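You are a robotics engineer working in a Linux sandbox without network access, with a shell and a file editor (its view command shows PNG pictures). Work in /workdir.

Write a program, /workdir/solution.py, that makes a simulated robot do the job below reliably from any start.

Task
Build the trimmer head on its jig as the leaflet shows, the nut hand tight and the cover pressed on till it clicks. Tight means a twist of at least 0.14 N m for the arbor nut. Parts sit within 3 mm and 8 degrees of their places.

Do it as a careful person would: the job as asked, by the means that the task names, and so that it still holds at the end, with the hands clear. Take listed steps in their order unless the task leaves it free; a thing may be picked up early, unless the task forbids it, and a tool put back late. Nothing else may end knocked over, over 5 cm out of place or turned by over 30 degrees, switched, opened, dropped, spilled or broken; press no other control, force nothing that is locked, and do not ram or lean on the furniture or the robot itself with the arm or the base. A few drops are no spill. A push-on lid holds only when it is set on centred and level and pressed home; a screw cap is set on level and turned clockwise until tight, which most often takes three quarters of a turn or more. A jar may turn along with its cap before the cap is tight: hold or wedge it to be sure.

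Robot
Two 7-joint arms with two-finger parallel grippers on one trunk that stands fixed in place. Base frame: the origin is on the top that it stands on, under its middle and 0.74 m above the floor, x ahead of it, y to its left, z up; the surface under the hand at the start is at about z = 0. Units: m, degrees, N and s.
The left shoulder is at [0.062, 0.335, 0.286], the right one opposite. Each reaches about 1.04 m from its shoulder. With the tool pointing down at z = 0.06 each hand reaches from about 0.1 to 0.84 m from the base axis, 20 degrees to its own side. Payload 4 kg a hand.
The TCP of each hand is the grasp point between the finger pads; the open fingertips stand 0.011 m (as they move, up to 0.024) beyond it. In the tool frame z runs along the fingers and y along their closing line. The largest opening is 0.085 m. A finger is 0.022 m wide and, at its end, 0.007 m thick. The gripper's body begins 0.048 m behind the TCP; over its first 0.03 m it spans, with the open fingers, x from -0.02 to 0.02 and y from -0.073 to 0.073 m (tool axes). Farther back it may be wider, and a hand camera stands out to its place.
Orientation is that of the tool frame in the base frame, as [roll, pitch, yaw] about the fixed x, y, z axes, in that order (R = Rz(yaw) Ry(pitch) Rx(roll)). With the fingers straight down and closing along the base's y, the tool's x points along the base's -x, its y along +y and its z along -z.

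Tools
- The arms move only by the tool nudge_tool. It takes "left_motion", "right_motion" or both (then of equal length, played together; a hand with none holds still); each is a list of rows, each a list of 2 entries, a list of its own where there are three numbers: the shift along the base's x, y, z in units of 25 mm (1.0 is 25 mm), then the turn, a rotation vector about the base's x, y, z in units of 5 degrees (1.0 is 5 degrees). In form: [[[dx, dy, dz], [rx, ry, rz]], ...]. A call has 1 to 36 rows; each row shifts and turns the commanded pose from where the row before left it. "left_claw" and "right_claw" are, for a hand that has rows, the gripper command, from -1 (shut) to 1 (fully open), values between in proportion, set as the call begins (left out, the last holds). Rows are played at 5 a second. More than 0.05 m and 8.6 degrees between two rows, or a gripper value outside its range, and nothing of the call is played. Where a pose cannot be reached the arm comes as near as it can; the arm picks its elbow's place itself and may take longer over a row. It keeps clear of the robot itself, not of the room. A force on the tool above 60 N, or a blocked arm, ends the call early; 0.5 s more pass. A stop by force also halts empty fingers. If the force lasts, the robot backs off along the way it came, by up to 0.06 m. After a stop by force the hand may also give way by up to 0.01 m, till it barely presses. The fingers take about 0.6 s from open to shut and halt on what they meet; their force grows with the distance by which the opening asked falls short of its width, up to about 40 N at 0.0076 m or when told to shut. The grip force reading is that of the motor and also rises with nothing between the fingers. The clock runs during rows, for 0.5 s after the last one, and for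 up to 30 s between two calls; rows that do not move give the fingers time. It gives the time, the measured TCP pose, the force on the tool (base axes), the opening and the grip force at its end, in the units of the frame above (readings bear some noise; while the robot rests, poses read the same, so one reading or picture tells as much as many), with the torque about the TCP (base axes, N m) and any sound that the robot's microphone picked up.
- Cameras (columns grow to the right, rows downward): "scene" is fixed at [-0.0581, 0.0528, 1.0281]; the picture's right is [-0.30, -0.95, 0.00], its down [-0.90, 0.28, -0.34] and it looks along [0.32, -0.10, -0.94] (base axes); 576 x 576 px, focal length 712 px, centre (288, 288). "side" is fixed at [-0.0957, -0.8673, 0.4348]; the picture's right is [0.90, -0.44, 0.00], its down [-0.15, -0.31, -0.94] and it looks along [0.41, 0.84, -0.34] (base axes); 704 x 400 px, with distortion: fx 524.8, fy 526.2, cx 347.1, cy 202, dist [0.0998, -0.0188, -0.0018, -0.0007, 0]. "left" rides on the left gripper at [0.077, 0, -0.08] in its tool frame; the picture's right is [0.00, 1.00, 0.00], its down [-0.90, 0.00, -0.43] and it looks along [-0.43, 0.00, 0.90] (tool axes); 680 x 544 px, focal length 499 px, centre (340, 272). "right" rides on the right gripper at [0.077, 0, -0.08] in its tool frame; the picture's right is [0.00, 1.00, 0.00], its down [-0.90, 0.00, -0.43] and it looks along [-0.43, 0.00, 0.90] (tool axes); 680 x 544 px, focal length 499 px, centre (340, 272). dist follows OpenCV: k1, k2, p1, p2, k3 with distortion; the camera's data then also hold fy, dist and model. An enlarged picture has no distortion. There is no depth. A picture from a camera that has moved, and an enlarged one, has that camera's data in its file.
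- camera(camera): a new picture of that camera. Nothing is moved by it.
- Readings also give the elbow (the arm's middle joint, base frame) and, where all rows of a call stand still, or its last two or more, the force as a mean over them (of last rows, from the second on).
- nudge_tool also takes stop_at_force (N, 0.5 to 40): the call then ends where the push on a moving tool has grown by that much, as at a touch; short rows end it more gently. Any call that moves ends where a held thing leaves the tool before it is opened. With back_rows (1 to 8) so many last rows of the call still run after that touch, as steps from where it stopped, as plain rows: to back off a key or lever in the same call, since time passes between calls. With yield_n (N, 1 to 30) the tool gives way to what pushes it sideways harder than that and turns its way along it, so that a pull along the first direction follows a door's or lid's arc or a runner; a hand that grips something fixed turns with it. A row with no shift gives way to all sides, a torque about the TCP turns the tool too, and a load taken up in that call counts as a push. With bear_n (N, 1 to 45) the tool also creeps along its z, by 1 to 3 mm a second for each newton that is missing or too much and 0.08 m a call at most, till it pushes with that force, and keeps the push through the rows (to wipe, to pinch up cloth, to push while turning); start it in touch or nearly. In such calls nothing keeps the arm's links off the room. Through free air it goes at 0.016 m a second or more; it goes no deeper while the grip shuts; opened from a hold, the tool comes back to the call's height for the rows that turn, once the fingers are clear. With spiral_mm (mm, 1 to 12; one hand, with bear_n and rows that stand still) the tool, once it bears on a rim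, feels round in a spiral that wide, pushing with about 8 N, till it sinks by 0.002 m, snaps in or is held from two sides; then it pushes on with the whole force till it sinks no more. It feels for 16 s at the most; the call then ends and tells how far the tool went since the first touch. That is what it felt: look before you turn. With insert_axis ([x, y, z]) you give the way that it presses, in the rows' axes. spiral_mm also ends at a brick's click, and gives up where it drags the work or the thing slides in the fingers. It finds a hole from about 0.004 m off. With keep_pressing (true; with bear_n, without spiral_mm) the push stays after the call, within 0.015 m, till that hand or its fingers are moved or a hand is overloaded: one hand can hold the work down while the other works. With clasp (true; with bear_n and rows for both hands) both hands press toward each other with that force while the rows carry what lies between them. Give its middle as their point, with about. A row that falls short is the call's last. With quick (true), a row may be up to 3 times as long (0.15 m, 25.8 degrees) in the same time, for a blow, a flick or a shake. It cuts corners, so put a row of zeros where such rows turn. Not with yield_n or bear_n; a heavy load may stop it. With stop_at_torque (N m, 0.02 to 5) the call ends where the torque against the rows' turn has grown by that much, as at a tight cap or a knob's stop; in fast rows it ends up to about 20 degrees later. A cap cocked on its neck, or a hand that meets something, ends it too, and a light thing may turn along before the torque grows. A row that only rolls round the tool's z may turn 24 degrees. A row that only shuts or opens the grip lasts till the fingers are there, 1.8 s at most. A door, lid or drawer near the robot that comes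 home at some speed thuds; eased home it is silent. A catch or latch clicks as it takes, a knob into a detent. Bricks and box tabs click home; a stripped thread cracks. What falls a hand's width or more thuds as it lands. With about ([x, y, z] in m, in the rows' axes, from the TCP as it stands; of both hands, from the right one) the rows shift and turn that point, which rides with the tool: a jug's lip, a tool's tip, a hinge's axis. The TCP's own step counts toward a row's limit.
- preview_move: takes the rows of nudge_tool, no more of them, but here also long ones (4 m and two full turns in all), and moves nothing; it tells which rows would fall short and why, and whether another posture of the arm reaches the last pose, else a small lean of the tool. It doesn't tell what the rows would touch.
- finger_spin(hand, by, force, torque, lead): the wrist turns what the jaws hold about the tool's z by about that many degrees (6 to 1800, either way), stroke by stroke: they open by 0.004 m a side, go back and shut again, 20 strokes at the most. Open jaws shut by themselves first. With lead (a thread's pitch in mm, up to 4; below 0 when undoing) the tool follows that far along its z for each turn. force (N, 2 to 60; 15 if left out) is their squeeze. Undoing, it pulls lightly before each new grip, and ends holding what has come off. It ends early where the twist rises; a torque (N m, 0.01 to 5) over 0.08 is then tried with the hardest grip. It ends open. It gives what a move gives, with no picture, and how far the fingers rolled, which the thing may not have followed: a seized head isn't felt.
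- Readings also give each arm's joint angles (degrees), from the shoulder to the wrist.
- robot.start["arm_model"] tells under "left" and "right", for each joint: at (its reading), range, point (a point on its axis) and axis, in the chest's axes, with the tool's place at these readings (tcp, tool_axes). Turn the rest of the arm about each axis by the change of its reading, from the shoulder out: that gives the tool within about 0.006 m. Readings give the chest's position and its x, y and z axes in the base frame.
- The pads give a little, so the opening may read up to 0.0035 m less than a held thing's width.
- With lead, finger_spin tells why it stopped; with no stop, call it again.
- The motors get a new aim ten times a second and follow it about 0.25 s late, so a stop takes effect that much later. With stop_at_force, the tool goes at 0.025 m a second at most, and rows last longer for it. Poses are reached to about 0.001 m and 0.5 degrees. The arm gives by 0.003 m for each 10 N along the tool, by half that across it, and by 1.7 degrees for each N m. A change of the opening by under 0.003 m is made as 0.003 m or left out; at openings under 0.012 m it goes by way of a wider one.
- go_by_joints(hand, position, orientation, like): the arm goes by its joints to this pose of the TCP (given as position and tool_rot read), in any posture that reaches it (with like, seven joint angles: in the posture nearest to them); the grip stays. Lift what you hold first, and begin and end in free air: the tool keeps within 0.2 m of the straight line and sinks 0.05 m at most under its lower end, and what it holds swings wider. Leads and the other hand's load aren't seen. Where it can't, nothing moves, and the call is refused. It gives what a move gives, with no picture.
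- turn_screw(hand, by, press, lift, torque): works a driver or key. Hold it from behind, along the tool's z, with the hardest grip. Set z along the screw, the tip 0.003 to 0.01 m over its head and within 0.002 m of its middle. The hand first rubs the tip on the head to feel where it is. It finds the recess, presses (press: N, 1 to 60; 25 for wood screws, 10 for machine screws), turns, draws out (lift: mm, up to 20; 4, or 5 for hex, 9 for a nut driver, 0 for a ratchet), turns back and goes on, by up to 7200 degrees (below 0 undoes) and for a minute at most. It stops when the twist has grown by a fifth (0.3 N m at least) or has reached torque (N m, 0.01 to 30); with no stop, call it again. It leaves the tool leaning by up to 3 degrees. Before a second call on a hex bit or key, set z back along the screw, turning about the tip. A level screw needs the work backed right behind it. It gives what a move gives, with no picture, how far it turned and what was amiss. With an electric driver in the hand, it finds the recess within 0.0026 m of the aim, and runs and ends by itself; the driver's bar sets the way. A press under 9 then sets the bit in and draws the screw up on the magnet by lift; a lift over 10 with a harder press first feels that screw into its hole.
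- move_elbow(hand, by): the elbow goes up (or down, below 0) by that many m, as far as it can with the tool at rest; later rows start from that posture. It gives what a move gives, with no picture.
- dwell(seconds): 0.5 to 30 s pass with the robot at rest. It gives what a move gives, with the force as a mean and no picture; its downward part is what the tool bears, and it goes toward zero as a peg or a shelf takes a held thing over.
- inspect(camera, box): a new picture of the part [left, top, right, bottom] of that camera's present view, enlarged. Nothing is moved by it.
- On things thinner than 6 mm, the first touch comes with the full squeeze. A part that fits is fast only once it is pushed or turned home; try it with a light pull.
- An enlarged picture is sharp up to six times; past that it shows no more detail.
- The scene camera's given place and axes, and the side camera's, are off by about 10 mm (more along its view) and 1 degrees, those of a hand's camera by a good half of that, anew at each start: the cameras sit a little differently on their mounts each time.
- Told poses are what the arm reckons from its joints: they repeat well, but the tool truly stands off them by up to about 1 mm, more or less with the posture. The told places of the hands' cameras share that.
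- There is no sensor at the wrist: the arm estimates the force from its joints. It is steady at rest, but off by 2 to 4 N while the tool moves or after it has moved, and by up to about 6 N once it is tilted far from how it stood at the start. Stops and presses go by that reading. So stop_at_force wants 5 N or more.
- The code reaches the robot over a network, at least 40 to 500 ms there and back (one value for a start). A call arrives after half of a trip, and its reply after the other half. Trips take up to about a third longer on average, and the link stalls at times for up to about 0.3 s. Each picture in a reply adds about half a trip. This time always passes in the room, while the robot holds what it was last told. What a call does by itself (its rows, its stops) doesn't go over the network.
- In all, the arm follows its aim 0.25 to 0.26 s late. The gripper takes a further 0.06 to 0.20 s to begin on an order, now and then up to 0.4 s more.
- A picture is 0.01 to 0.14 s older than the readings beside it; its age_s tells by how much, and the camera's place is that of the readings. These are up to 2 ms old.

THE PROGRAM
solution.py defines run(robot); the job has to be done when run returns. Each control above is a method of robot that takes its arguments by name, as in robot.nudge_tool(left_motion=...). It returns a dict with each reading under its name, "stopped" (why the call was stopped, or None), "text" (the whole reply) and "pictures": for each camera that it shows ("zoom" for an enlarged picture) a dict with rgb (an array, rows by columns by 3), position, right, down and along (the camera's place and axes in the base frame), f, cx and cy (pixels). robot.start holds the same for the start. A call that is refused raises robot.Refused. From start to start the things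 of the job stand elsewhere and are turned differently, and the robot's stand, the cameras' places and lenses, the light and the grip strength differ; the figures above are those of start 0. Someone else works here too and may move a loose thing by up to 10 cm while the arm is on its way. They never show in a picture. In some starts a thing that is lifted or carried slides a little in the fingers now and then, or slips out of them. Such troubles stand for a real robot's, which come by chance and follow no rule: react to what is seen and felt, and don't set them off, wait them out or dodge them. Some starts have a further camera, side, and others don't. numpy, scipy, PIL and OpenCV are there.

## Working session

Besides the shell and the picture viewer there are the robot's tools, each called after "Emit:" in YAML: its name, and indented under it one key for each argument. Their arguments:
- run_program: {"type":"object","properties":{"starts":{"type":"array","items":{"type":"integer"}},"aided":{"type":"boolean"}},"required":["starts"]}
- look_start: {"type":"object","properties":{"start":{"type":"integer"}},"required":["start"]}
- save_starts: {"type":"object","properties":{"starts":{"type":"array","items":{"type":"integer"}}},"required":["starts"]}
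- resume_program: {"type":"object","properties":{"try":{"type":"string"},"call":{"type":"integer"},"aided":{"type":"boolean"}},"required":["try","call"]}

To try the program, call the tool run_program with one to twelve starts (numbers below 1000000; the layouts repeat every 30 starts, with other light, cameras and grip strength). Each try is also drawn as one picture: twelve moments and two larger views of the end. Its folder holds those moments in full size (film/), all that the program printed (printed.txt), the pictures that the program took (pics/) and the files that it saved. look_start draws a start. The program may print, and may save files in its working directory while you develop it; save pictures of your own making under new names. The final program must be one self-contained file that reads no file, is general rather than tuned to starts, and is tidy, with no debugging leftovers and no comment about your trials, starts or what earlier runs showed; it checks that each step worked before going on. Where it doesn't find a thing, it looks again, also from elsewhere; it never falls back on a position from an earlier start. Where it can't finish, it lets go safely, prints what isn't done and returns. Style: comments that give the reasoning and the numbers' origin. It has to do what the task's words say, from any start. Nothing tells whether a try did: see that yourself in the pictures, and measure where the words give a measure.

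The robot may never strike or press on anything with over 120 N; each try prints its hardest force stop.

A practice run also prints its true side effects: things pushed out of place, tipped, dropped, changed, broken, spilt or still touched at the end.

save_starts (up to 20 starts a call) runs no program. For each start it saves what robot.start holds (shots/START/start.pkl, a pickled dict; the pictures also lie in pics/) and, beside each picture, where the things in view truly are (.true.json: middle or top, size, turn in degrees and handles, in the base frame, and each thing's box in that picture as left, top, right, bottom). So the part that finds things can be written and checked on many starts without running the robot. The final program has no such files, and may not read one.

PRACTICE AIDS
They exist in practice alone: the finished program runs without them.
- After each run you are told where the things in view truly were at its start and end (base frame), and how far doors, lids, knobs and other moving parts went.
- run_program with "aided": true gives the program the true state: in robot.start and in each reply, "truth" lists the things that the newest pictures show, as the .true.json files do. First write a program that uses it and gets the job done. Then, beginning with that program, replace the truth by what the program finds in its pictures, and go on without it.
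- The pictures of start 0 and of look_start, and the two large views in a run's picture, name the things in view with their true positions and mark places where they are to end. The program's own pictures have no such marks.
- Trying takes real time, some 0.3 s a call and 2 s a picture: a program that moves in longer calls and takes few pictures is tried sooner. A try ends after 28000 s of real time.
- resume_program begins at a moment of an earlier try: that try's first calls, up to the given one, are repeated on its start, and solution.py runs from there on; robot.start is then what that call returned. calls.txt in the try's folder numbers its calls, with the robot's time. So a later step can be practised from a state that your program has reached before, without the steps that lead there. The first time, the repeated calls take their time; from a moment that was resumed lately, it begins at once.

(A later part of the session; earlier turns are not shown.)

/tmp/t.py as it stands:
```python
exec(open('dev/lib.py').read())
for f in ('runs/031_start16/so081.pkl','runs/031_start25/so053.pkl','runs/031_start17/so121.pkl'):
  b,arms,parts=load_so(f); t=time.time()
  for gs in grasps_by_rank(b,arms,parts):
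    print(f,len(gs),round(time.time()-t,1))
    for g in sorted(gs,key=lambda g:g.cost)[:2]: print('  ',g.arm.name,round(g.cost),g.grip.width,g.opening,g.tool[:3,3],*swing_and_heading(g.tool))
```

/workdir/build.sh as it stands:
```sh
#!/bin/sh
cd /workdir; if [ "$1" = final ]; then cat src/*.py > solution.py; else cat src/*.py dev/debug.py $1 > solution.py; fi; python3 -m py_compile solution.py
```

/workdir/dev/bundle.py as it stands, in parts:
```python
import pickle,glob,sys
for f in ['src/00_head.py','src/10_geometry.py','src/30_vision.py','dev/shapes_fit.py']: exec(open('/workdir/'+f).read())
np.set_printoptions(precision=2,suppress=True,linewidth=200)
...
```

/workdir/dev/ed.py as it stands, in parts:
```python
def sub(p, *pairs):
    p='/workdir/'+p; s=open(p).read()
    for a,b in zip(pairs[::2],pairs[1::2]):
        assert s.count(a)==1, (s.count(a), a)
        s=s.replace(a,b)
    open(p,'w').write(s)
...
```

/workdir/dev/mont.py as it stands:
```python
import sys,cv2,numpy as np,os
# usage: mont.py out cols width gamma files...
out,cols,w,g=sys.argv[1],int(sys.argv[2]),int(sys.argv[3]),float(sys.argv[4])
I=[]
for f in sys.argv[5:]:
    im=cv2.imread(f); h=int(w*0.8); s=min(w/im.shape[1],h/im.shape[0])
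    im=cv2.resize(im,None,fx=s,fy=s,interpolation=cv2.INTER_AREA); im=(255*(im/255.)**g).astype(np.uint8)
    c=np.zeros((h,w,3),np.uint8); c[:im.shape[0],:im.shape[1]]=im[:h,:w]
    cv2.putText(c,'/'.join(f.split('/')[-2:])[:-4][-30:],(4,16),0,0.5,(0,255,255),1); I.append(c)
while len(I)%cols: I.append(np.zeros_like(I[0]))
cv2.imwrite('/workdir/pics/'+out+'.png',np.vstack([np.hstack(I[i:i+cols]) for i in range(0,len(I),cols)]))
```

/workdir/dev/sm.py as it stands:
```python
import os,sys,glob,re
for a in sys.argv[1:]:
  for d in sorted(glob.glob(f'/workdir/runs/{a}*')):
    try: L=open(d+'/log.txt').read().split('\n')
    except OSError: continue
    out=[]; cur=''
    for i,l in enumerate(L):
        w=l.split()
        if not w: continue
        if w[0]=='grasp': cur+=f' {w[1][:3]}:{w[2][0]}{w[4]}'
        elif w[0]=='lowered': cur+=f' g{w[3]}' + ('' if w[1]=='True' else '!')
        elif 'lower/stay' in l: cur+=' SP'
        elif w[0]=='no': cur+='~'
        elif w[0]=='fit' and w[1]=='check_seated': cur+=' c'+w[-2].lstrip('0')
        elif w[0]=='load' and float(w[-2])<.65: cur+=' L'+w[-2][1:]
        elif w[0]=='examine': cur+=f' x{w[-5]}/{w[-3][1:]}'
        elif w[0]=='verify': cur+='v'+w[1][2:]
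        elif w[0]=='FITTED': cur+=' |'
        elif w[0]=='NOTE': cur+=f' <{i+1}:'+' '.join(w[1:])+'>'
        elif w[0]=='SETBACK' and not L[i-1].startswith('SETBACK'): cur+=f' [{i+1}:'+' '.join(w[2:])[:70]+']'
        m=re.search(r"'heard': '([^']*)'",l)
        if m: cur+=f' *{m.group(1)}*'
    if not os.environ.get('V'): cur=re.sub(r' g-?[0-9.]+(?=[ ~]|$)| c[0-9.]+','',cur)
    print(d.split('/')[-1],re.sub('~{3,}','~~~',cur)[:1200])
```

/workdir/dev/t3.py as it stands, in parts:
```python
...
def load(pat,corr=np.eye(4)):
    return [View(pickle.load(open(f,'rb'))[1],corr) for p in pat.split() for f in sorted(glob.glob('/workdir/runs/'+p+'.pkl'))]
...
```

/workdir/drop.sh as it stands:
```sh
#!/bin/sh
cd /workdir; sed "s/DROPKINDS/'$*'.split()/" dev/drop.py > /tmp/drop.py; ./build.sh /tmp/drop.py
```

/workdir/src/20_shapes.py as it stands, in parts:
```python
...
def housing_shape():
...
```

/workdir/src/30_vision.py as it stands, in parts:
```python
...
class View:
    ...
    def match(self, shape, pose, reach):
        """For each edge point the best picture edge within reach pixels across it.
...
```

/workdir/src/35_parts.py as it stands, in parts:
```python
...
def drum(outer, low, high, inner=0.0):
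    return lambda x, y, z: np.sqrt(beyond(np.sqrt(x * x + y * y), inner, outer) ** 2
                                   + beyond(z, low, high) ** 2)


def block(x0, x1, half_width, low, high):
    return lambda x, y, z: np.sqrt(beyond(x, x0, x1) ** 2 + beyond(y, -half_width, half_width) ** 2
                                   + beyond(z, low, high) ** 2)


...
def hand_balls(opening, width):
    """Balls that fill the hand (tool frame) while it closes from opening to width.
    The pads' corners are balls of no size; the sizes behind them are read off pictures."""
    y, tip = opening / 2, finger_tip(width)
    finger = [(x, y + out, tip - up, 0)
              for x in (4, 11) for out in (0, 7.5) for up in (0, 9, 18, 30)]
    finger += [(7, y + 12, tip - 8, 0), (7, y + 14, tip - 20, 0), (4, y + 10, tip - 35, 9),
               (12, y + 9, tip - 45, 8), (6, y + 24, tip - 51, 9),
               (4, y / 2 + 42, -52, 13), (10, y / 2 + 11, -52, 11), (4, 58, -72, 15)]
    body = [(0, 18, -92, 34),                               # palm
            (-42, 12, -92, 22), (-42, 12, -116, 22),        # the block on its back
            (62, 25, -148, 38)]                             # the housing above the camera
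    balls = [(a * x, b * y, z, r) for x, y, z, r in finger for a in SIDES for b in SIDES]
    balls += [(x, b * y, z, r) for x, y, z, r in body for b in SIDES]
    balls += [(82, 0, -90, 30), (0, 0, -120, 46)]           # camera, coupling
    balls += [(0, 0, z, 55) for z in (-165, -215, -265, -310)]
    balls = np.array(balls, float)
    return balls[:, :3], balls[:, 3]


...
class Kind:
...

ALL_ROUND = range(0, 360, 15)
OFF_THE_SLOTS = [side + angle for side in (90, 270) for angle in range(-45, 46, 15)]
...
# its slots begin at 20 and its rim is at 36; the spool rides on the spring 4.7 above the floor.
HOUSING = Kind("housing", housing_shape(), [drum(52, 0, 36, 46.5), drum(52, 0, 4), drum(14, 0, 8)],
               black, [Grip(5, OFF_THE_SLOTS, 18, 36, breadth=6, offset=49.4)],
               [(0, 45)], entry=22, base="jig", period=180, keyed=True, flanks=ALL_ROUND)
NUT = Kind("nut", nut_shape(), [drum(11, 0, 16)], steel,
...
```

```bash
cd /workdir && cat > /tmp/e.py <<'E'
exec(open('dev/ed.py').read())
sub('src/30_vision.py','for up in (0, 9, 18, 30)]','for up in (0, 9, 18, 28, 37)]',
'''    finger += [(7, y + 12, tip - 8, 0), (7, y + 14, tip - 20, 0), (4, y + 10, tip - 35, 9),
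               (12, y + 9, tip - 45, 8), (6, y + 24, tip - 51, 9),
''','''    finger += [(7.5, y + out, tip - up, 0) for out, up in ((12, 8), (14, 20), (16, 29), (19, 37))]
    finger += [(12, y + 9, tip - 45, 8), (6, y + 24, tip - 51, 9),
''')
sub('src/35_parts.py','''HOUSING = Kind("housing", housing_shape(), [drum(52, 0, 36, 46.5), drum(52, 0, 4), drum(14, 0, 8)],
               black,''','''HOUSING = Kind("housing", housing_shape(),
               [drum(52, 0, 36, 48.1), housing_flats, drum(52, 0, 4), drum(14, 0, 8)],
               black,''','''ALL_ROUND = range''','''def housing_flats(x, y, z):
    return block(46.5, 49.5, 13, 0, 36)(abs(y), x, z)


ALL_ROUND = range''')
E
python3 /tmp/e.py; python3 /tmp/t.py | tail -14; ./drop.sh nut eyelet
```

```text
runs/031_start16/so081.pkl 29 1.5
   right 151 18 34 [ 420.86 -148.63   26.67] [45.15  0.13  0.  ] -90.10924725420014
   right 157 18 34 [ 420.84 -155.77   23.17] [60.15  0.09  0.  ] 89.85928857912411
runs/031_start16/so081.pkl 273 12.1
   right 158 18.02409980159772 34.02409980159772 [ 420.79 -150.27   23.54] [60. -0.  0.] 89.99999999999999
   left 211 23.831258465752086 39.831258465752086 [ 420.79 -134.26   25.33] [-0. -0. -0.] -45.00000000000002
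runs/031_start25/so053.pkl 0 0.1
runs/031_start25/so053.pkl 0 1.9
runs/031_start25/so053.pkl 0 14.1
runs/031_start17/so121.pkl 0 0.2
runs/031_start17/so121.pkl 0 2.6
runs/031_start17/so121.pkl 24 18.8
   right 141 16.98833730857882 24.98833730857882 [348.72 -74.11  75.62] [-0.  0.  0.] 75.00000000000001
   right 146 16.98833730857882 24.98833730857882 [349.4  -71.57  75.99] [-6.76  1.81  0.  ] 75.00000000000001Traceback (most recent call last):
  File "/tmp/e.py", line 2, in <module>
    sub('src/30_vision.py','for up in (0, 9, 18, 30)]','for up in (0, 9, 18, 28, 37)]',
    ~~~^^^^^^^^^^^^^^^^^^^^^^^^^^^^^^^^^^^^^^^^^^^^^^^^^^^^^^^^^^^^^^^^^^^^^^^^^^^^^^^^
    '''    finger += [(7, y + 12, tip - 8, 0), (7, y + 14, tip - 20, 0), (4, y + 10, tip - 35, 9),
    ^^^^^^^^^^^^^^^^^^^^^^^^^^^^^^^^^^^^^^^^^^^^^^^^^^^^^^^^^^^^^^^^^^^^^^^^^^^^^^^^^^^^^^^^^^^^^^
    ...<2 lines>...
        finger += [(12, y + 9, tip - 45, 8), (6, y + 24, tip - 51, 9),
        ^^^^^^^^^^^^^^^^^^^^^^^^^^^^^^^^^^^^^^^^^^^^^^^^^^^^^^^^^^^^^^
    ''')
    ^^^^
  File "<string>", line 4, in sub
AssertionError: (0, 'for up in (0, 9, 18, 30)]')
```

```bash
cd /workdir && sed -i "s#src/30_vision.py#src/35_parts.py#" /tmp/e.py && python3 /tmp/e.py && python3 /tmp/t.py | tail -12; ./drop.sh nut eyelet
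```

```text
   right 158 18.02409980159772 34.02409980159772 [ 420.79 -150.27   23.54] [60. -0.  0.] 89.99999999999999
   left 211 23.831258465752086 39.831258465752086 [ 420.79 -134.26   25.33] [-0. -0. -0.] -45.00000000000002
runs/031_start25/so053.pkl 0 0.1
runs/031_start25/so053.pkl 0 2.3
runs/031_start25/so053.pkl 3 16.5
   left 252 19.7571052781089 23.7571052781089 [239.08  72.76  74.41] [-0.  0.  0.] -59.999999999999986
   right 256 19.7571052781089 23.7571052781089 [239.08  72.76  74.41] [-0.  0.  0.] -59.999999999999986
runs/031_start17/so121.pkl 0 0.3
runs/031_start17/so121.pkl 0 2.9
runs/031_start17/so121.pkl 28 21.5
   right 136 16.98833730857882 24.98833730857882 [347.94 -77.01  74.62] [-0.  0.  0.] 75.00000000000001
   left 142 16.98833730857882 24.98833730857882 [347.94 -77.01  74.62] [-0.  0.  0.] 75.00000000000001
```

```bash
cd /workdir && ./build.sh
```

```text
(no output)
```

Emit:
run_program:
  starts: [14,15,18,20,23,24,27,28,29,10]

```text
start 14: the program ran to its end; ended at 602 s after 293 calls; force stops 0; side effects: none; picture: runs/032_start14/film.png
truly, at the start (base frame, m): head housing middle [0.367, 0.244, 0.018], turned -37.0 degrees; line eyelet middle [0.342, -0.252, 0.008], turned -140.0 degrees; line eyelet middle [0.412, -0.107, 0.008], turned 60.0 degrees; head spring middle [0.121, 0.247, 0.012], turned 170.0 degrees; wound spool middle [0.309, -0.134, 0.018], turned 160.0 degrees; bump knob middle [0.044, -0.194, 0.014], turned 7.0 degrees; arbor nut middle [0.194, 0.167, 0.008], turned 105.0 degrees; head cover middle [0.452, -0.306, 0.01], turned 108.0 degrees; leaflet middle [0.616, 0.071, 0.133], turned -91.0 degrees
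truly, at the end (base frame, m): head housing middle [0.306, 0.05, 0.063], turned -90.0 degrees; line eyelet middle [0.306, 0.002, 0.073], turned -89.0 degrees; line eyelet middle [0.305, 0.097, 0.073], turned 91.0 degrees; head spring middle [0.306, 0.05, 0.061], turned 170.0 degrees; wound spool middle [0.306, 0.05, 0.072], turned 161.0 degrees; bump knob middle [0.306, 0.05, 0.092], turned 8.0 degrees; arbor nut middle [0.305, 0.05, 0.061], turned 102.0 degrees; head cover middle [0.306, 0.05, 0.086], turned 108.0 degrees; leaflet middle [0.616, 0.071, 0.133], turned -91.0 degrees
The trimmer head is built.

start 15: the program ran to its end; ended at 718 s after 380 calls; force stops 0; side effects: none; picture: runs/032_start15/film.png
truly, at the start (base frame, m): head housing middle [0.412, 0.076, 0.018], turned -15.0 degrees; line eyelet middle [0.44, -0.123, 0.008], turned 175.0 degrees; line eyelet middle [0.344, -0.267, 0.008], turned -37.0 degrees; head spring middle [0.29, 0.105, 0.012], turned 52.0 degrees; wound spool middle [0.123, 0.002, 0.018], turned -66.0 degrees; bump knob middle [0.219, -0.441, 0.014], turned -17.0 degrees; arbor nut middle [0.348, 0.258, 0.008], turned -169.0 degrees; head cover middle [0.451, -0.298, 0.01], turned -175.0 degrees; leaflet middle [0.63, -0.006, 0.133], turned -90.0 degrees
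truly, at the end (base frame, m): head housing middle [0.355, -0.1, 0.063], turned -90.0 degrees; line eyelet middle [0.354, -0.053, 0.073], turned 90.0 degrees; line eyelet middle [0.355, -0.148, 0.073], turned 90.0 degrees; head spring middle [0.355, -0.101, 0.061], turned 51.0 degrees; wound spool middle [0.354, -0.1, 0.071], turned -65.0 degrees; bump knob middle [0.355, -0.1, 0.091], turned -19.0 degrees; arbor nut middle [0.355, -0.1, 0.061], turned -168.0 degrees; head cover middle [0.355, -0.1, 0.086], turned -175.0 degrees
Trying again, as the part has slipped from the right hand.
The trimmer head is built.

start 18: the program ran to its end; ended at 1679 s after 886 calls; force stops 0; side effects: none; picture: runs/032_start18/film.png
truly, at the start (base frame, m): head housing middle [0.323, 0.251, 0.018], turned 123.0 degrees; line eyelet middle [0.258, 0.114, 0.008], turned -27.0 degrees; line eyelet middle [0.31, -0.037, 0.008], turned -31.0 degrees; head spring middle [0.417, 0.471, 0.012], turned -46.0 degrees; wound spool middle [0.205, -0.166, 0.018], turned 13.0 degrees; bump knob middle [0.167, 0.047, 0.014], turned -136.0 degrees; arbor nut middle [0.365, -0.023, 0.008], turned 6.0 degrees; head cover middle [0.364, -0.182, 0.01], turned -89.0 degrees; leaflet middle [0.567, 0.101, 0.133], turned -88.0 degrees
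truly, at the end (base frame, m): head housing middle [0.355, 0.1, 0.063], turned 90.0 degrees; line eyelet middle [0.355, 0.148, 0.073], turned -90.0 degrees; line eyelet middle [0.355, 0.052, 0.073], turned -90.0 degrees; head spring middle [0.356, 0.1, 0.061], turned -50.0 degrees; wound spool middle [0.356, 0.099, 0.071], turned 17.0 degrees; bump knob middle [0.167, 0.047, 0.014], turned -136.0 degrees; arbor nut middle [0.355, 0.1, 0.061], turned -2.0 degrees; head cover middle [0.364, -0.182, 0.01], turned -89.0 degrees; leaflet middle [0.567, 0.101, 0.133], turned -88.0 degrees
Trying again, as the part has slipped from the left hand.
Trying again, as the spool isn't seen in its seat.
Trying again, as no hand can get at the spool.
Trying again, as no hand can get at the spool.
Trying again, as no hand can get at the spool.
Trying again, as no hand can get at the spool.
Trying again, as no hand can get at the spool.
Trying again, as no hand can get at the spool.
Trying again, as no hand can get at the spool.
Stopped, as the right arm has no clear way back. Not fitted: spool, knob, cover.

start 20: the program ran to its end; ended at 1440 s after 940 calls; force stops 0; side effects: none; picture: runs/032_start20/film.png
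truly, at the start (base frame, m): head housing middle [0.149, -0.017, 0.018], turned 75.0 degrees; line eyelet middle [0.275, -0.06, 0.008], turned 164.0 degrees; line eyelet middle [0.303, -0.228, 0.008], turned -1.0 degrees; head spring middle [0.255, 0.127, 0.012], turned 162.0 degrees; wound spool middle [0.389, 0.023, 0.018], turned 51.0 degrees; bump knob middle [0.213, -0.266, 0.014], turned 90.0 degrees; arbor nut middle [0.156, 0.078, 0.008], turned -96.0 degrees; head cover middle [0.533, -0.32, 0.01], turned 61.0 degrees; leaflet middle [0.66, 0.031, 0.133], turned -95.0 degrees
truly, at the end (base frame, m): head housing middle [0.354, -0.1, 0.063], turned 90.0 degrees; line eyelet middle [0.265, 0.04, 0.004], turned -59.0 degrees; line eyelet middle [0.354, -0.148, 0.073], turned 90.0 degrees; head spring middle [0.255, 0.127, 0.012], turned 162.0 degrees; wound spool middle [0.389, 0.023, 0.018], turned 51.0 degrees; bump knob middle [0.213, -0.266, 0.014], turned 90.0 degrees; arbor nut middle [0.355, -0.1, 0.061], turned -109.0 degrees; head cover middle [0.533, -0.32, 0.01], turned 61.0 degrees
Trying again, as the part has slipped from the right hand.
Trying again, as the eyelet can't be gripped the way it goes in.
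Trying again, as the eyelet can't be gripped the way it goes in.
Trying again, as the eyelet can't be gripped the way it goes in.
Trying again, as the eyelet can't be gripped the way it goes in.
Trying again, as the eyelet can't be gripped the way it goes in.
Trying again, as the eyelet can't be gripped the way it goes in.
Trying again, as the eyelet can't be gripped the way it goes in.
Trying again, as the part has slipped from the left hand.
Stopped, as the eyelet can't be gripped the way it goes in. Not fitted: eyelet, spring, spool, knob, cover.

start 23: the program ran to its end; ended at 791 s after 341 calls; force stops 0; side effects: none; picture: runs/032_start23/film.png
truly, at the start (base frame, m): head housing middle [0.63, 0.203, 0.018], turned -120.0 degrees; line eyelet middle [0.31, 0.045, 0.008], turned -34.0 degrees; line eyelet middle [0.403, 0.071, 0.008], turned -152.0 degrees; head spring middle [0.868, -0.044, 0.012], turned -88.0 degrees; wound spool middle [0.373, 0.197, 0.018], turned -112.0 degrees; bump knob middle [0.448, -0.052, 0.014], turned 64.0 degrees; arbor nut middle [0.508, 0.128, 0.008], turned -7.0 degrees; head cover middle [0.29, -0.205, 0.01], turned 155.0 degrees; leaflet middle [0.639, -0.285, 0.133], turned 177.0 degrees
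truly, at the end (base frame, m): head housing middle [0.55, -0.005, 0.063], turned -180.0 degrees; line eyelet middle [0.502, -0.005, 0.073], turned 0.0 degrees; line eyelet middle [0.598, -0.004, 0.073], turned -180.0 degrees; head spring middle [0.55, -0.005, 0.061], turned -88.0 degrees; wound spool middle [0.549, -0.006, 0.071], turned -106.0 degrees; bump knob middle [0.55, -0.005, 0.091], turned 71.0 degrees; arbor nut middle [0.55, -0.005, 0.061], turned -11.0 degrees; head cover middle [0.55, -0.005, 0.086], turned 156.0 degrees; leaflet middle [0.639, -0.285, 0.133], turned 177.0 degrees
Trying again, as the knob isn't seen in its seat.
The trimmer head is built.

start 24: the program ran to its end; ended at 619 s after 286 calls; force stops 0; side effects: none; picture: runs/032_start24/film.png
truly, at the start (base frame, m): head housing middle [0.624, 0.235, 0.018], turned 67.0 degrees; line eyelet middle [0.605, -0.027, 0.008], turned -53.0 degrees; line eyelet middle [0.239, -0.033, 0.008], turned -66.0 degrees; head spring middle [0.678, 0.042, 0.012], turned -85.0 degrees; wound spool middle [0.196, 0.205, 0.018], turned 115.0 degrees; bump knob middle [0.41, 0.189, 0.014], turned -165.0 degrees; arbor nut middle [0.552, 0.033, 0.008], turned 58.0 degrees; head cover middle [0.215, -0.193, 0.01], turned 5.0 degrees; leaflet middle [0.563, -0.283, 0.133], turned 172.0 degrees
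truly, at the end (base frame, m): head housing middle [0.45, -0.006, 0.063], turned 1.0 degrees; line eyelet middle [0.497, -0.005, 0.073], turned 1.0 degrees; line eyelet middle [0.402, -0.006, 0.073], turned 1.0 degrees; head spring middle [0.45, -0.005, 0.061], turned -85.0 degrees; wound spool middle [0.45, -0.005, 0.072], turned 115.0 degrees; bump knob middle [0.451, -0.005, 0.092], turned -166.0 degrees; arbor nut middle [0.45, -0.005, 0.061], turned 58.0 degrees; head cover middle [0.45, -0.006, 0.086], turned 5.0 degrees; leaflet middle [0.563, -0.283, 0.133], turned 172.0 degrees
The trimmer head is built.

start 27: the program ran to its end; ended at 553 s after 289 calls; force stops 0; side effects: none; picture: runs/032_start27/film.png
truly, at the start (base frame, m): head housing middle [0.194, 0.15, 0.018], turned 75.0 degrees; line eyelet middle [0.255, -0.101, 0.008], turned -34.0 degrees; line eyelet middle [0.188, -0.106, 0.008], turned 2.0 degrees; head spring middle [0.358, 0.353, 0.012], turned -1.0 degrees; wound spool middle [0.484, -0.052, 0.018], turned -33.0 degrees; bump knob middle [0.155, -0.169, 0.014], turned 67.0 degrees; arbor nut middle [0.347, -0.066, 0.008], turned -74.0 degrees; head cover middle [0.418, -0.292, 0.01], turned 169.0 degrees; leaflet middle [0.67, 0.147, 0.133], turned -90.0 degrees
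truly, at the end (base frame, m): head housing middle [0.355, 0.05, 0.063], turned 90.0 degrees; line eyelet middle [0.355, 0.097, 0.073], turned 90.0 degrees; line eyelet middle [0.355, 0.001, 0.073], turned 90.0 degrees; head spring middle [0.354, 0.049, 0.061], turned -4.0 degrees; wound spool middle [0.355, 0.05, 0.071], turned -33.0 degrees; bump knob middle [0.355, 0.049, 0.091], turned 56.0 degrees; arbor nut middle [0.355, 0.05, 0.061], turned -78.0 degrees; head cover middle [0.355, 0.05, 0.086], turned 169.0 degrees; leaflet middle [0.67, 0.147, 0.133], turned -90.0 degrees
Trying again, as the part has slipped from the left hand.
Trying again, as the knob is no longer under the hand.
The trimmer head is built.

start 28: the program ran to its end; ended at 524 s after 271 calls; force stops 0; side effects: none; picture: runs/032_start28/film.png
truly, at the start (base frame, m): head housing middle [0.404, 0.216, 0.018], turned 50.0 degrees; line eyelet middle [0.546, -0.258, 0.008], turned 11.0 degrees; line eyelet middle [0.177, 0.09, 0.008], turned 92.0 degrees; head spring middle [0.145, 0.212, 0.012], turned -118.0 degrees; wound spool middle [0.221, -0.057, 0.018], turned -152.0 degrees; bump knob middle [0.098, -0.185, 0.014], turned 74.0 degrees; arbor nut middle [0.145, 0.038, 0.008], turned -39.0 degrees; head cover middle [0.376, -0.159, 0.01], turned -36.0 degrees; leaflet middle [0.617, 0.112, 0.133], turned -92.0 degrees
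truly, at the end (base frame, m): head housing middle [0.355, 0.0, 0.063], turned 90.0 degrees; line eyelet middle [0.355, -0.048, 0.073], turned 90.0 degrees; line eyelet middle [0.354, 0.048, 0.073], turned 90.0 degrees; head spring middle [0.354, 0.0, 0.061], turned -112.0 degrees; wound spool middle [0.354, 0.0, 0.071], turned -152.0 degrees; bump knob middle [0.354, 0.0, 0.091], turned 74.0 degrees; arbor nut middle [0.355, 0.0, 0.061], turned -48.0 degrees; head cover middle [0.355, 0.0, 0.086], turned -36.0 degrees; leaflet middle [0.617, 0.112, 0.133], turned -92.0 degrees
Trying again, as the spring is no longer under the hand.
The trimmer head is built.

start 29: the program ran to its end; ended at 26 s after 14 calls; force stops 0; side effects: none; picture: runs/032_start29/film.png
truly, at the start (base frame, m): head housing middle [0.588, 0.136, 0.018], turned 97.0 degrees; line eyelet middle [0.284, -0.032, 0.008], turned -155.0 degrees; line eyelet middle [0.563, 0.034, 0.008], turned -37.0 degrees; head spring middle [0.646, 0.014, 0.012], turned -114.0 degrees; wound spool middle [0.422, -0.125, 0.018], turned -88.0 degrees; bump knob middle [0.244, 0.202, 0.014], turned -45.0 degrees; arbor nut middle [0.292, 0.119, 0.008], turned -138.0 degrees; head cover middle [0.226, -0.129, 0.01], turned -170.0 degrees; leaflet middle [0.528, -0.299, 0.133], turned -175.0 degrees
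truly, at the end (base frame, m): head housing middle [0.588, 0.136, 0.018], turned 97.0 degrees; line eyelet middle [0.284, -0.032, 0.008], turned -155.0 degrees; line eyelet middle [0.563, 0.034, 0.008], turned -37.0 degrees; head spring middle [0.646, 0.014, 0.012], turned -114.0 degrees; wound spool middle [0.422, -0.125, 0.018], turned -88.0 degrees; bump knob middle [0.244, 0.202, 0.014], turned -45.0 degrees; arbor nut middle [0.292, 0.119, 0.008], turned -138.0 degrees; head cover middle [0.226, -0.129, 0.01], turned -170.0 degrees; leaflet middle [0.528, -0.299, 0.133], turned -175.0 degrees
Trying again, as the right arm didn't get there: stopped in row 5 (right hand): the arm was blocked (upper arm on something outside); the commanded pose is now the measured one.
Stopped, as the right arm didn't get there: stopped in row 5 (right hand): the arm was blocked; the commanded pose is now the measured one. Not fitted: housing, nut, eyelet, eyelet, spring, spool, knob, cover.

start 10: the program ran to its end; ended at 30 s after 17 calls; force stops 0; side effects: none; picture: runs/032_start10/film.png
truly, at the start (base frame, m): head housing middle [0.888, 0.041, 0.018], turned -106.0 degrees; line eyelet middle [0.474, 0.223, 0.008], turned -19.0 degrees; line eyelet middle [0.519, 0.13, 0.008], turned 176.0 degrees; head spring middle [0.775, 0.18, 0.012], turned -76.0 degrees; wound spool middle [0.651, 0.093, 0.018], turned -27.0 degrees; bump knob middle [0.421, 0.003, 0.014], turned -50.0 degrees; arbor nut middle [0.66, -0.124, 0.008], turned 26.0 degrees; head cover middle [0.32, 0.233, 0.01], turned -101.0 degrees; leaflet middle [0.719, -0.287, 0.133], turned 169.0 degrees
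truly, at the end (base frame, m): head housing middle [0.888, 0.041, 0.018], turned -106.0 degrees; line eyelet middle [0.474, 0.223, 0.008], turned -19.0 degrees; line eyelet middle [0.519, 0.13, 0.008], turned 176.0 degrees; head spring middle [0.775, 0.18, 0.012], turned -76.0 degrees; wound spool middle [0.651, 0.093, 0.018], turned -27.0 degrees; bump knob middle [0.421, 0.003, 0.014], turned -50.0 degrees; arbor nut middle [0.66, -0.124, 0.008], turned 26.0 degrees; head cover middle [0.32, 0.233, 0.01], turned -101.0 degrees; leaflet middle [0.719, -0.287, 0.133], turned 169.0 degrees
Trying again, as the right arm didn't get there: stopped in row 5 (right hand): the arm was blocked; the commanded pose is now the measured one.
Stopped, as the right arm didn't get there: stopped in row 5 (right hand): the arm was blocked (upper arm on something outside); the commanded pose is now the measured one. Not fitted: housing, nut, eyelet, eyelet, spring, spool, knob, cover.
```

```bash
cd /workdir; python3 dev/sm.py 032
```

```text
032_start10  [9:the right arm didn't get there: stopped in row 5 (right hand): the arm] [12:the right arm didn't get there: stopped in row 5 (right hand): the arm]
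032_start14  hou:l4 | nut:r13 | eye:l7 | eye:l8 | spr:r114 spr:r4 | spo:l8 | kno:l30 | cov:r8 *snap* |
032_start15  hou:l4 | nut:r7 | eye:l10 | eye:r105 eye:r8 SP g2.5! | spr:r4 | spo:r8 [197:the part has slipped from the right hand] spo:r8 | kno:r117 kno:r5 | cov:r8 *snap* |
032_start18  hou:r4 SP | nut:r7 | eye:r7 | eye:r105 eye:r7 | spr:l4 SP | spo:l13 [185:the part has slipped from the left hand] spo:l12 SP x180/.95v72 [218:the spool isn't seen in its seat] x158/.10 x170/.54v39v36v28 x80/.24 x168/.44v37v22v33 x46/.18 x124/.07 x158/.21 x46/.43v07v24v22~~ x45/.13 x179/.60v33v86 [317:no hand can get at the spool] x176/.72v25v59 [328:no hand can get at the spool] x168/.42v32v42v34 x80/.27 x85/.01 x110/.14 x117/.13 x123/.43 x178/.86v62 [377:no hand can get at the spool] x171/.55v31v36v33 x85/.16 x180/.90v55 [413:no hand can get at the spool] x170/.55v37v28v28 x92/.03 x84/.14 x179/.85v26v88 [451:no hand can get at the spool] x180/.76v75 [460:no hand can get at the spool] x180/.78v75 [469:no hand can get at the spool] x171/.49v39v27v37 x115/.07 x81/.15 x123/.42 x146/.38v27v26v23 x46/.19 x46/.14 x92/.14 x157/.12 [542:the right arm has no clear way back]
032_start20  hou:r4 | nut:r7 SP | eye:l8 | eye:r117 eye:r7 [125:the part has slipped from the right hand] x85/.82v76 eye:l217 eye:l211 eye:l211 eye:l211 eye:l211 [212:the eyelet can't be gripped the way it goes in] eye:l211 eye:l211 eye:l211 eye:l211 eye:l211 [295:the eyelet can't be gripped the way it goes in] eye:l211 eye:l211 eye:l211 eye:l211 eye:l211 [374:the eyelet can't be gripped the way it goes in] eye:l211 eye:l211 eye:l211 eye:l211 eye:l211 [458:the eyelet can't be gripped the way it goes in] eye:l211 eye:l211 eye:l211 eye:l211 eye:l211 [544:the eyelet can't be gripped the way it goes in] eye:l211 eye:l211 eye:l211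 eye:l211 eye:l211 [625:the eyelet can't be gripped the way it goes in] eye:l211 eye:l211 eye:l211 eye:l211 eye:l211 [708:the eyelet can't be gripped the way it goes in] eye:l211 eye:l211 eye:l211 [755:the part has slipped from the left hand] x89/.83v91 eye:l214 eye:l212 eye:l212 eye:l212 eye:l212 [847:the eyelet can't be gripped the way it goes in]
032_start23  hou:l4 | nut:l7 | eye:r7 | eye:l8 | spr:r119 spr:r13 | spo:r8 | kno:r4 x0/.70v84 [222:the knob isn't seen in its seat] x1/.67v81 kno:r6 | cov:l8 *snap* |
032_start24  hou:l4 | nut:r7 | eye:r7 | eye:r8 SP g14.4! L.59 | spr:l10 | spo:r20 | kno:r4 | cov:l16 *snap* |
032_start27  hou:r4 | nut:r7 | eye:l7 | eye:l8 | spr:l13 | spo:l8 SP | kno:l16 [186:the part has slipped from the left hand] kno:l4 [196:the knob is no longer under the hand] kno:l4 | cov:r8 *snap* |
032_start28  hou:r4 | nut:r7 | eye:r8 | eye:r8 | spr:r26 [124:the spring is no longer under the hand] spr:r28 | spo:l8 SP | kno:l25 | cov:r8 *snap* |
032_start29  [6:the right arm didn't get there: stopped in row 5 (right hand): the arm] [9:the right arm didn't get there: stopped in row 5 (right hand): the arm]
```

```bash
cd /workdir; cut -c1-250 runs/032_start29/log.txt | head -8; cut -c1-200 runs/032_start10/log.txt | head -9; ls runs/032_start29/film runs/032_start29/pics | head -40
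```

```text
. l 0.0 __init__/__init__ [418.3 190.2 325.9] h180 t0 F [0. 0. 0.] w85.3
. r 0.0 __init__/__init__ [ 427.4 -169.9 294.4] h-180 t0 F [0. 0. 0.] w85.3
. l 5.7 park/move [298.4 318.6 505.6] h0 t0 F [ 0. -1. 1.] w85.3
. r 11.6 park/move [ 299. -319.2 506. ] h-0 t0 F [ 0. 1. -1.] w85.3
. r 15.6 travel/move [ 495.3 -318.7 441.5] h-0 t0 F [ 1. -1. -1.] w85.3 {'stopped': 'stopped in row 5 (right hand): the arm was blocked (upper arm on something outside); the commanded pose is now the measured one', 'stops so far': '1'} J[-17 20 -30 6
SETBACK calibrate the right arm didn't get there: stopped in row 5 (right hand): the arm was blocked (upper arm on something outside); the commanded pose is now the measured one
. r 17.6 travel/move [ 298.1 -319.4 505.8] h-0 t0 F [ 2. -1. -2.] w85.3 {'stops so far': '1'} J[-28 -8 -24 76 -3 111 4]
. r 22.2 travel/move [ 489.6 -306.1 443.8] h-0 t0 F [ 2. 1. -1.] w85.3 {'stopped': 'stopped in row 5 (right hand): the arm was blocked; the commanded pose is now the measured one', 'hardest press of base,': '31 N', 'stops so far': '2'} J[-16 20 -31 6
. l 0.0 __init__/__init__ [410.9 206. 335. ] h-180 t0 F [0. 0. 0.] w85.2
. r 0.0 __init__/__init__ [ 420.1 -186.7 351.3] h180 t0 F [0. 0. 0.] w85.2
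. l 5.6 park/move [295.8 319. 505.5] h-0 t0 F [-0. 1. -1.] w85.2
. l 6.8 unwind/move [370.5 334.5 397.4] h-0 t0 F [ 0. 1. -0.] w85.2 J[-105 -14 -83 89 -14 93 22]
. l 12.1 park/unwind [371. 334.8 397.1] h0 t0 F [0. 1. 1.] w85.2 J[-19 0 -18 90 0 90 1]
. l 13.2 unwind/move [294.9 318.5 505.2] h0 t0 F [ 0. 3. -1.] w85.2 J[-18 -8 -16 77 -2 111 2]
. r 18.8 park/move [ 297.6 -318. 505.5] h0 t0 F [ 1. -1. -1.] w85.2
. r 22.1 travel/move [ 468.9 -317.3 452.7] h0 t0 F [-0. -2. 1.] w85.2 {'stopped': 'stopped in row 5 (right hand): the arm was blocked; the commanded pose is now the measured one', 'hardest press of ba
SETBACK calibrate the right arm didn't get there: stopped in row 5 (right hand): the arm was blocked; the commanded pose is now the measured one
runs/032_start29/film:
00_0s.png
01_6s.png
02_6s.png
03_12s.png
04_12s.png
05_12s.png
06_18s.png
07_18s.png
08_18s.png
09_24s.png
10_24s.png
11_26s.png

runs/032_start29/pics:
000_left.json
000_left.png
000_right.json
000_right.png
000_scene.json
000_scene.png
000_side.json
000_side.png
005_scene.json
005_scene.png
011_scene.json
011_scene.png
```

View /workdir/runs/032_start29/film.png

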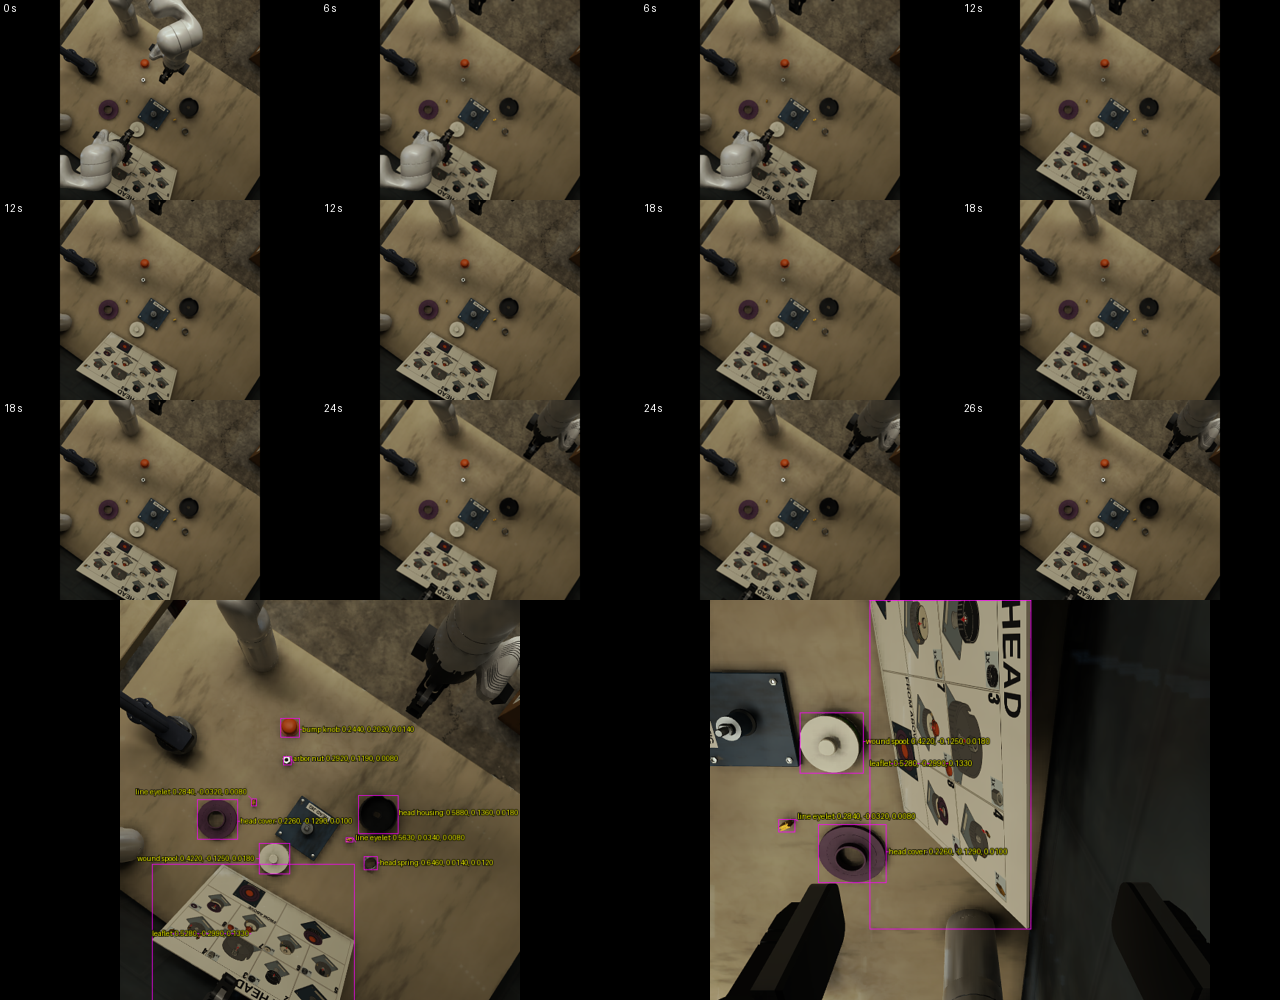

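```bash
cd /workdir && cat > /tmp/t.py <<'E'
exec(open('dev/lib.py').read())
for s in (1,5,10,19,21,23,24,29,0,2):
    d=pickle.load(open(f'shots/{s}/start.pkl','rb')); sh=1000*(np.array(d['chest position'])+d['arm_model']['right']['point'][1])
    print(s,sh,1000*np.array(d['right_elbow']),np.array(d['right_joint angles']).round(),1000*np.array(d['right_position']).round(2),'|L',1000*np.array(d['left_elbow']).round(3))
print(np.array(d['arm_model']['right']['point']).round(3).tolist(),d['arm_model']['right']['at'])
for r in ('032_start23','032_start24','032_start10','032_start29'):
    out=[]
    for l in open(f'runs/{r}/log.txt'):
        m=re.match(r'\. r \S+ \S+ \[(.*?)\] (h\S+) (t\S+).*J\[(.*)\]',l)
        if m:
            p=np.array(m[1].split(),float); J=np.radians(np.array(m[4].split(),float))
            out.append((round(421*np.sin(J[1])*np.sin(J[0])),p.round().astype(int).tolist(),m[3],m[4],'BLOCK'*('blocked' in l)))
    print(r,*sorted(out)[:5],sep='\n  ')
E
python3 /tmp/t.py; python3 dev/mont.py a 4 400 0.6 shots/{10,29,23,24}/pics/*scene.png
```

```text
1 [  62.1 -334.9  285.8] [ 213.  -276.9  673.9] [ 21.  23. -18.  74.   7.  85. 142.] [450. -80. 340.] |L [272. 459. 626.]
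5 [  59.3 -335.3  285.7] [ 192.1 -355.9  685. ] [ -8.  19. -44.  89.  14.  77. 142.] [ 430. -160.  310.] |L [169. 403. 686.]
10 [  58.6 -334.9  285.9] [ 162.1 -365.   693.1] [-15.  16. -48.  86.  12.  84. 146.] [ 420. -190.  350.] |L [212. 449. 660.]
19 [  59.  -335.3  285.8] [ 179. -359.  689.] [-10.  17. -45.  89.  12.  78. 144.] [ 430. -170.  320.] |L [134. 342. 700.]
21 [  59.  -335.3  285.8] [ 156.  -356.1  695. ] [-11.  14. -40.  93.   9.  77. 150.] [ 420. -190.  310.] |L [166. 335. 693.]
23 [  61.1 -335.3  285.8] [ 235.1 -297.8  667. ] [ 12.  26. -30.  83.  13.  75. 137.] [450. -80. 280.] |L [282. 290. 641.]
24 [  62.2 -334.9  285.8] [ 137.9 -300.   698.1] [ 25.  12. -17.  86.   3.  83. 138.] [370. -90. 350.] |L [186. 271. 683.]
29 [  59.2 -335.3  285.7] [ 190. -360.  685.] [-10.  19. -45.  92.  14.  75. 142.] [ 430. -170.  290.] |L [152. 346. 696.]
0 [  58.  -335.   285.8] [ 176.  -387.1  685.9] [-22.  19. -60.  86.  16.  85. 142.] [ 420. -190.  350.] |L [124. 315. 702.]
2 [  59.6 -335.5  285.9] [ 197.1 -342.1  684. ] [ -2.  20. -40.  86.  12.  79. 142.] [ 440. -150.  310.] |L [157. 471. 670.]
[[0.06, -0.33, -0.128], [0.06, -0.335, 0.0], [0.13, -0.344, 0.198], [0.197, -0.342, 0.398], [0.354, -0.211, 0.359], [0.436, -0.146, 0.338], [0.435, -0.146, 0.171]] [-2.25, 19.58, -39.6, 86.14, 12.51, 78.74, 141.89]
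032_start23
  (-42, [500, -318, 445], 't0', '-16 21 -30 59 11 103 -10', '')
  (-40, [500, -319, 441], 't1', '-16 20 -28 60 9 102 -9', '')
  (-30, [501, -318, 440], 't0', '-12 20 -23 59 8 102 -8', '')
  (-5, [501, -319, 441], 't0', ' -2 19 -5 59 2 102 -3', '')
  (16, [301, -318, 506], 't0', '-18 -7 -16 76 -2 111 1', '')
032_start24
  (-7, [503, -318, 441], 't0', ' -3 19 -6 59 2 102 -3', '')
  (0, [502, -318, 442], 't0', ' 0 18 -2 59 1 102 -2', '')
  (7, [301, -319, 506], 't1', ' -8 -7 -8 76 -2 111 -1', '')
  (7, [502, -319, 441], 't0', ' 3 19 3 59 -1 102 -1', '')
  (7, [502, -318, 440], 't0', ' 3 19 2 59 -1 102 -1', '')
032_start10
  (-42, [469, -317, 453], 't0', '-20 17 -34 62 10 103 -10', 'BLOCK')
  (-42, [470, -319, 453], 't0', '-20 17 -33 62 10 103 -10', 'BLOCK')
  (-42, [479, -316, 452], 't1', '-19 18 -33 61 10 103 -10', 'BLOCK')
  (31, [298, -318, 506], 't0', '-32 -8 -26 76 -4 111 4', '')
032_start29
  (-42, [495, -319, 442], 't0', '-17 20 -30 60 10 103 -10', 'BLOCK')
  (-42, [499, -314, 440], 't0', '-16 21 -31 59 11 103 -10', 'BLOCK')
  (-40, [490, -306, 444], 't0', '-16 20 -31 60 10 103 -12', 'BLOCK')
  (28, [298, -319, 506], 't0', '-28 -8 -24 76 -3 111 4', '')
```

View /workdir/pics/a.png

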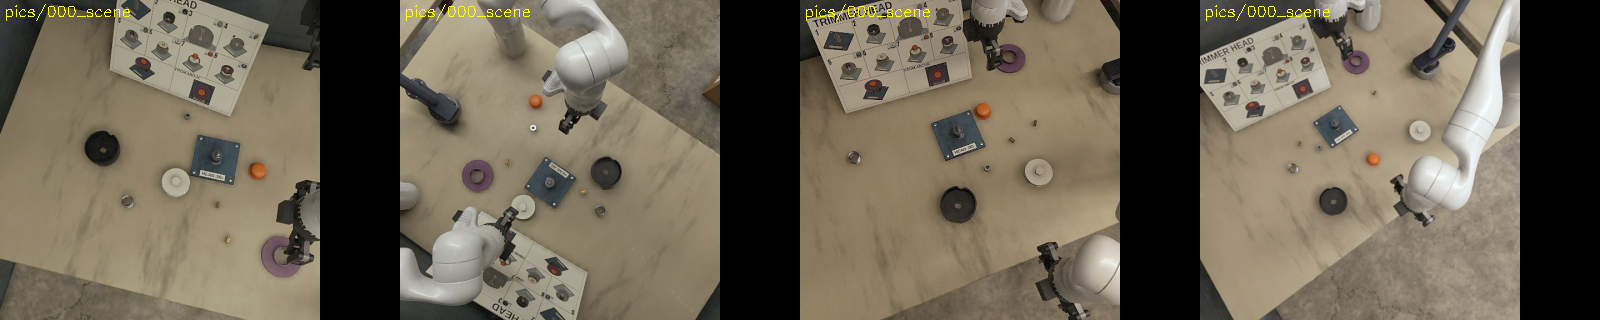

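```bash
cd /workdir && cat > dev/sw.py <<'E'
exec(open('/workdir/dev/lib.py').read())
for r in sorted(glob.glob(f'/workdir/runs/{sys.argv[1]}*')):
  for side,sg in (('r',-1),('l',1)):
    out=[]
    for l in open(f'{r}/log.txt'):
        m=re.match(r'\. '+side+r' \S+ \S+ \[(.*?)\] (h\S+) (t\S+).*J\[(.*)\]',l)
        if m:
            J=np.array(m[4].split(),float); a=np.radians(J)
            # swivel: tilt of the elbow's axis out of the level
            sw=np.degrees(np.arcsin(np.sin(a[1])*np.sin(a[2])))
            out.append((round(sg*421*np.sin(a[1])*np.sin(a[0])),round(sg*sw),int(J[6])))
    if len(sys.argv)>2: print(r[-8:],side,' '.join(f'{e}/{s}/{j}' for e,s,j in out))
    elif out: print(r[-8:],side,'max out',max(out),end=' | ' if side=='r' else '\n')
E
python3 dev/sw.py 032_start23 v; python3 dev/sw.py 032_start14 v; python3 dev/sw.py 032
```

```text
_start23 r 5/2/-3 -186/-6/-115 -163/2/-60 -222/20/29 -81/34/98 -16/-2/1 -65/14/-29 40/9/-9 -141/22/-27 -74/34/27 -58/15/-32 42/10/-10 -135/-3/-44 -210/-20/-46 -106/16/-10 -129/13/-29 -75/9/-23 -250/21/-13 -109/21/11 -79/9/-22 -95/12/-19 -127/15/-14 -76/9/-21 -75/36/94 -173/-4/-121 -41/5/-29 -74/11/-25 -69/11/-23 -70/38/94 -161/-1/-123 -151/4/-89 -151/6/-85 -67/13/-29 30/8/-8
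_start23 l 170/-1/119 143/6/64 197/25/-32 275/35/-97 56/12/9 -42/-4/-10 59/12/9 171/26/-14 236/15/18 164/11/12 156/13/27 232/17/8 121/0/-9 16/2/1 102/-5/17 146/-15/50 115/-1/-10 11/2/0 261/-12/-15 140/-11/18 2/0/-2
_start14 r -172/1/-122 -157/6/-77 -214/26/12 -104/40/80 47/11/-10 -58/12/-25 47/12/-11 -236/31/-29 -130/30/-15 -81/2/1 -27/-5/4 -214/5/12 -210/17/24 -290/6/17 -178/5/27 -80/1/3 -33/-7/5 -51/-7/7 -180/-3/-53 -33/-7/5
_start14 l 48/-30/83 13/-17/34 118/-9/-36 139/2/-116 16/3/1 51/0/-18 117/-7/-8 90/0/-94 23/4/2 305/-7/-18 157/1/-51 95/4/-87 214/-7/-25 96/0/-44 94/3/-89 34/7/5 224/-2/-4 109/-1/9 94/4/-89 283/-24/37 58/-20/75 92/-1/-98 18/3/2
_start10 r max out (42, 10, -10) | _start10 l max out (98, 14, 22)
_start14 r max out (47, 12, -11) | _start14 l max out (305, -7, -18)
_start15 r max out (59, 14, -13) | _start15 l max out (306, -12, 56)
_start18 r max out (113, -16, 20) | _start18 l max out (381, -49, 40)
_start20 r max out (108, 26, 49) | _start20 l max out (301, 4, 26)
_start23 r max out (42, 10, -10) | _start23 l max out (275, 35, -97)
_start24 r max out (7, 2, -3) | _start24 l max out (317, 45, -84)
_start27 r max out (47, 11, -11) | _start27 l max out (251, -3, -7)
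_start28 r max out (-21, -4, 2) | _start28 l max out (263, -10, -36)
_start29 r max out (42, 11, -10) | _start29 l max out (-27, -7, -7)
```

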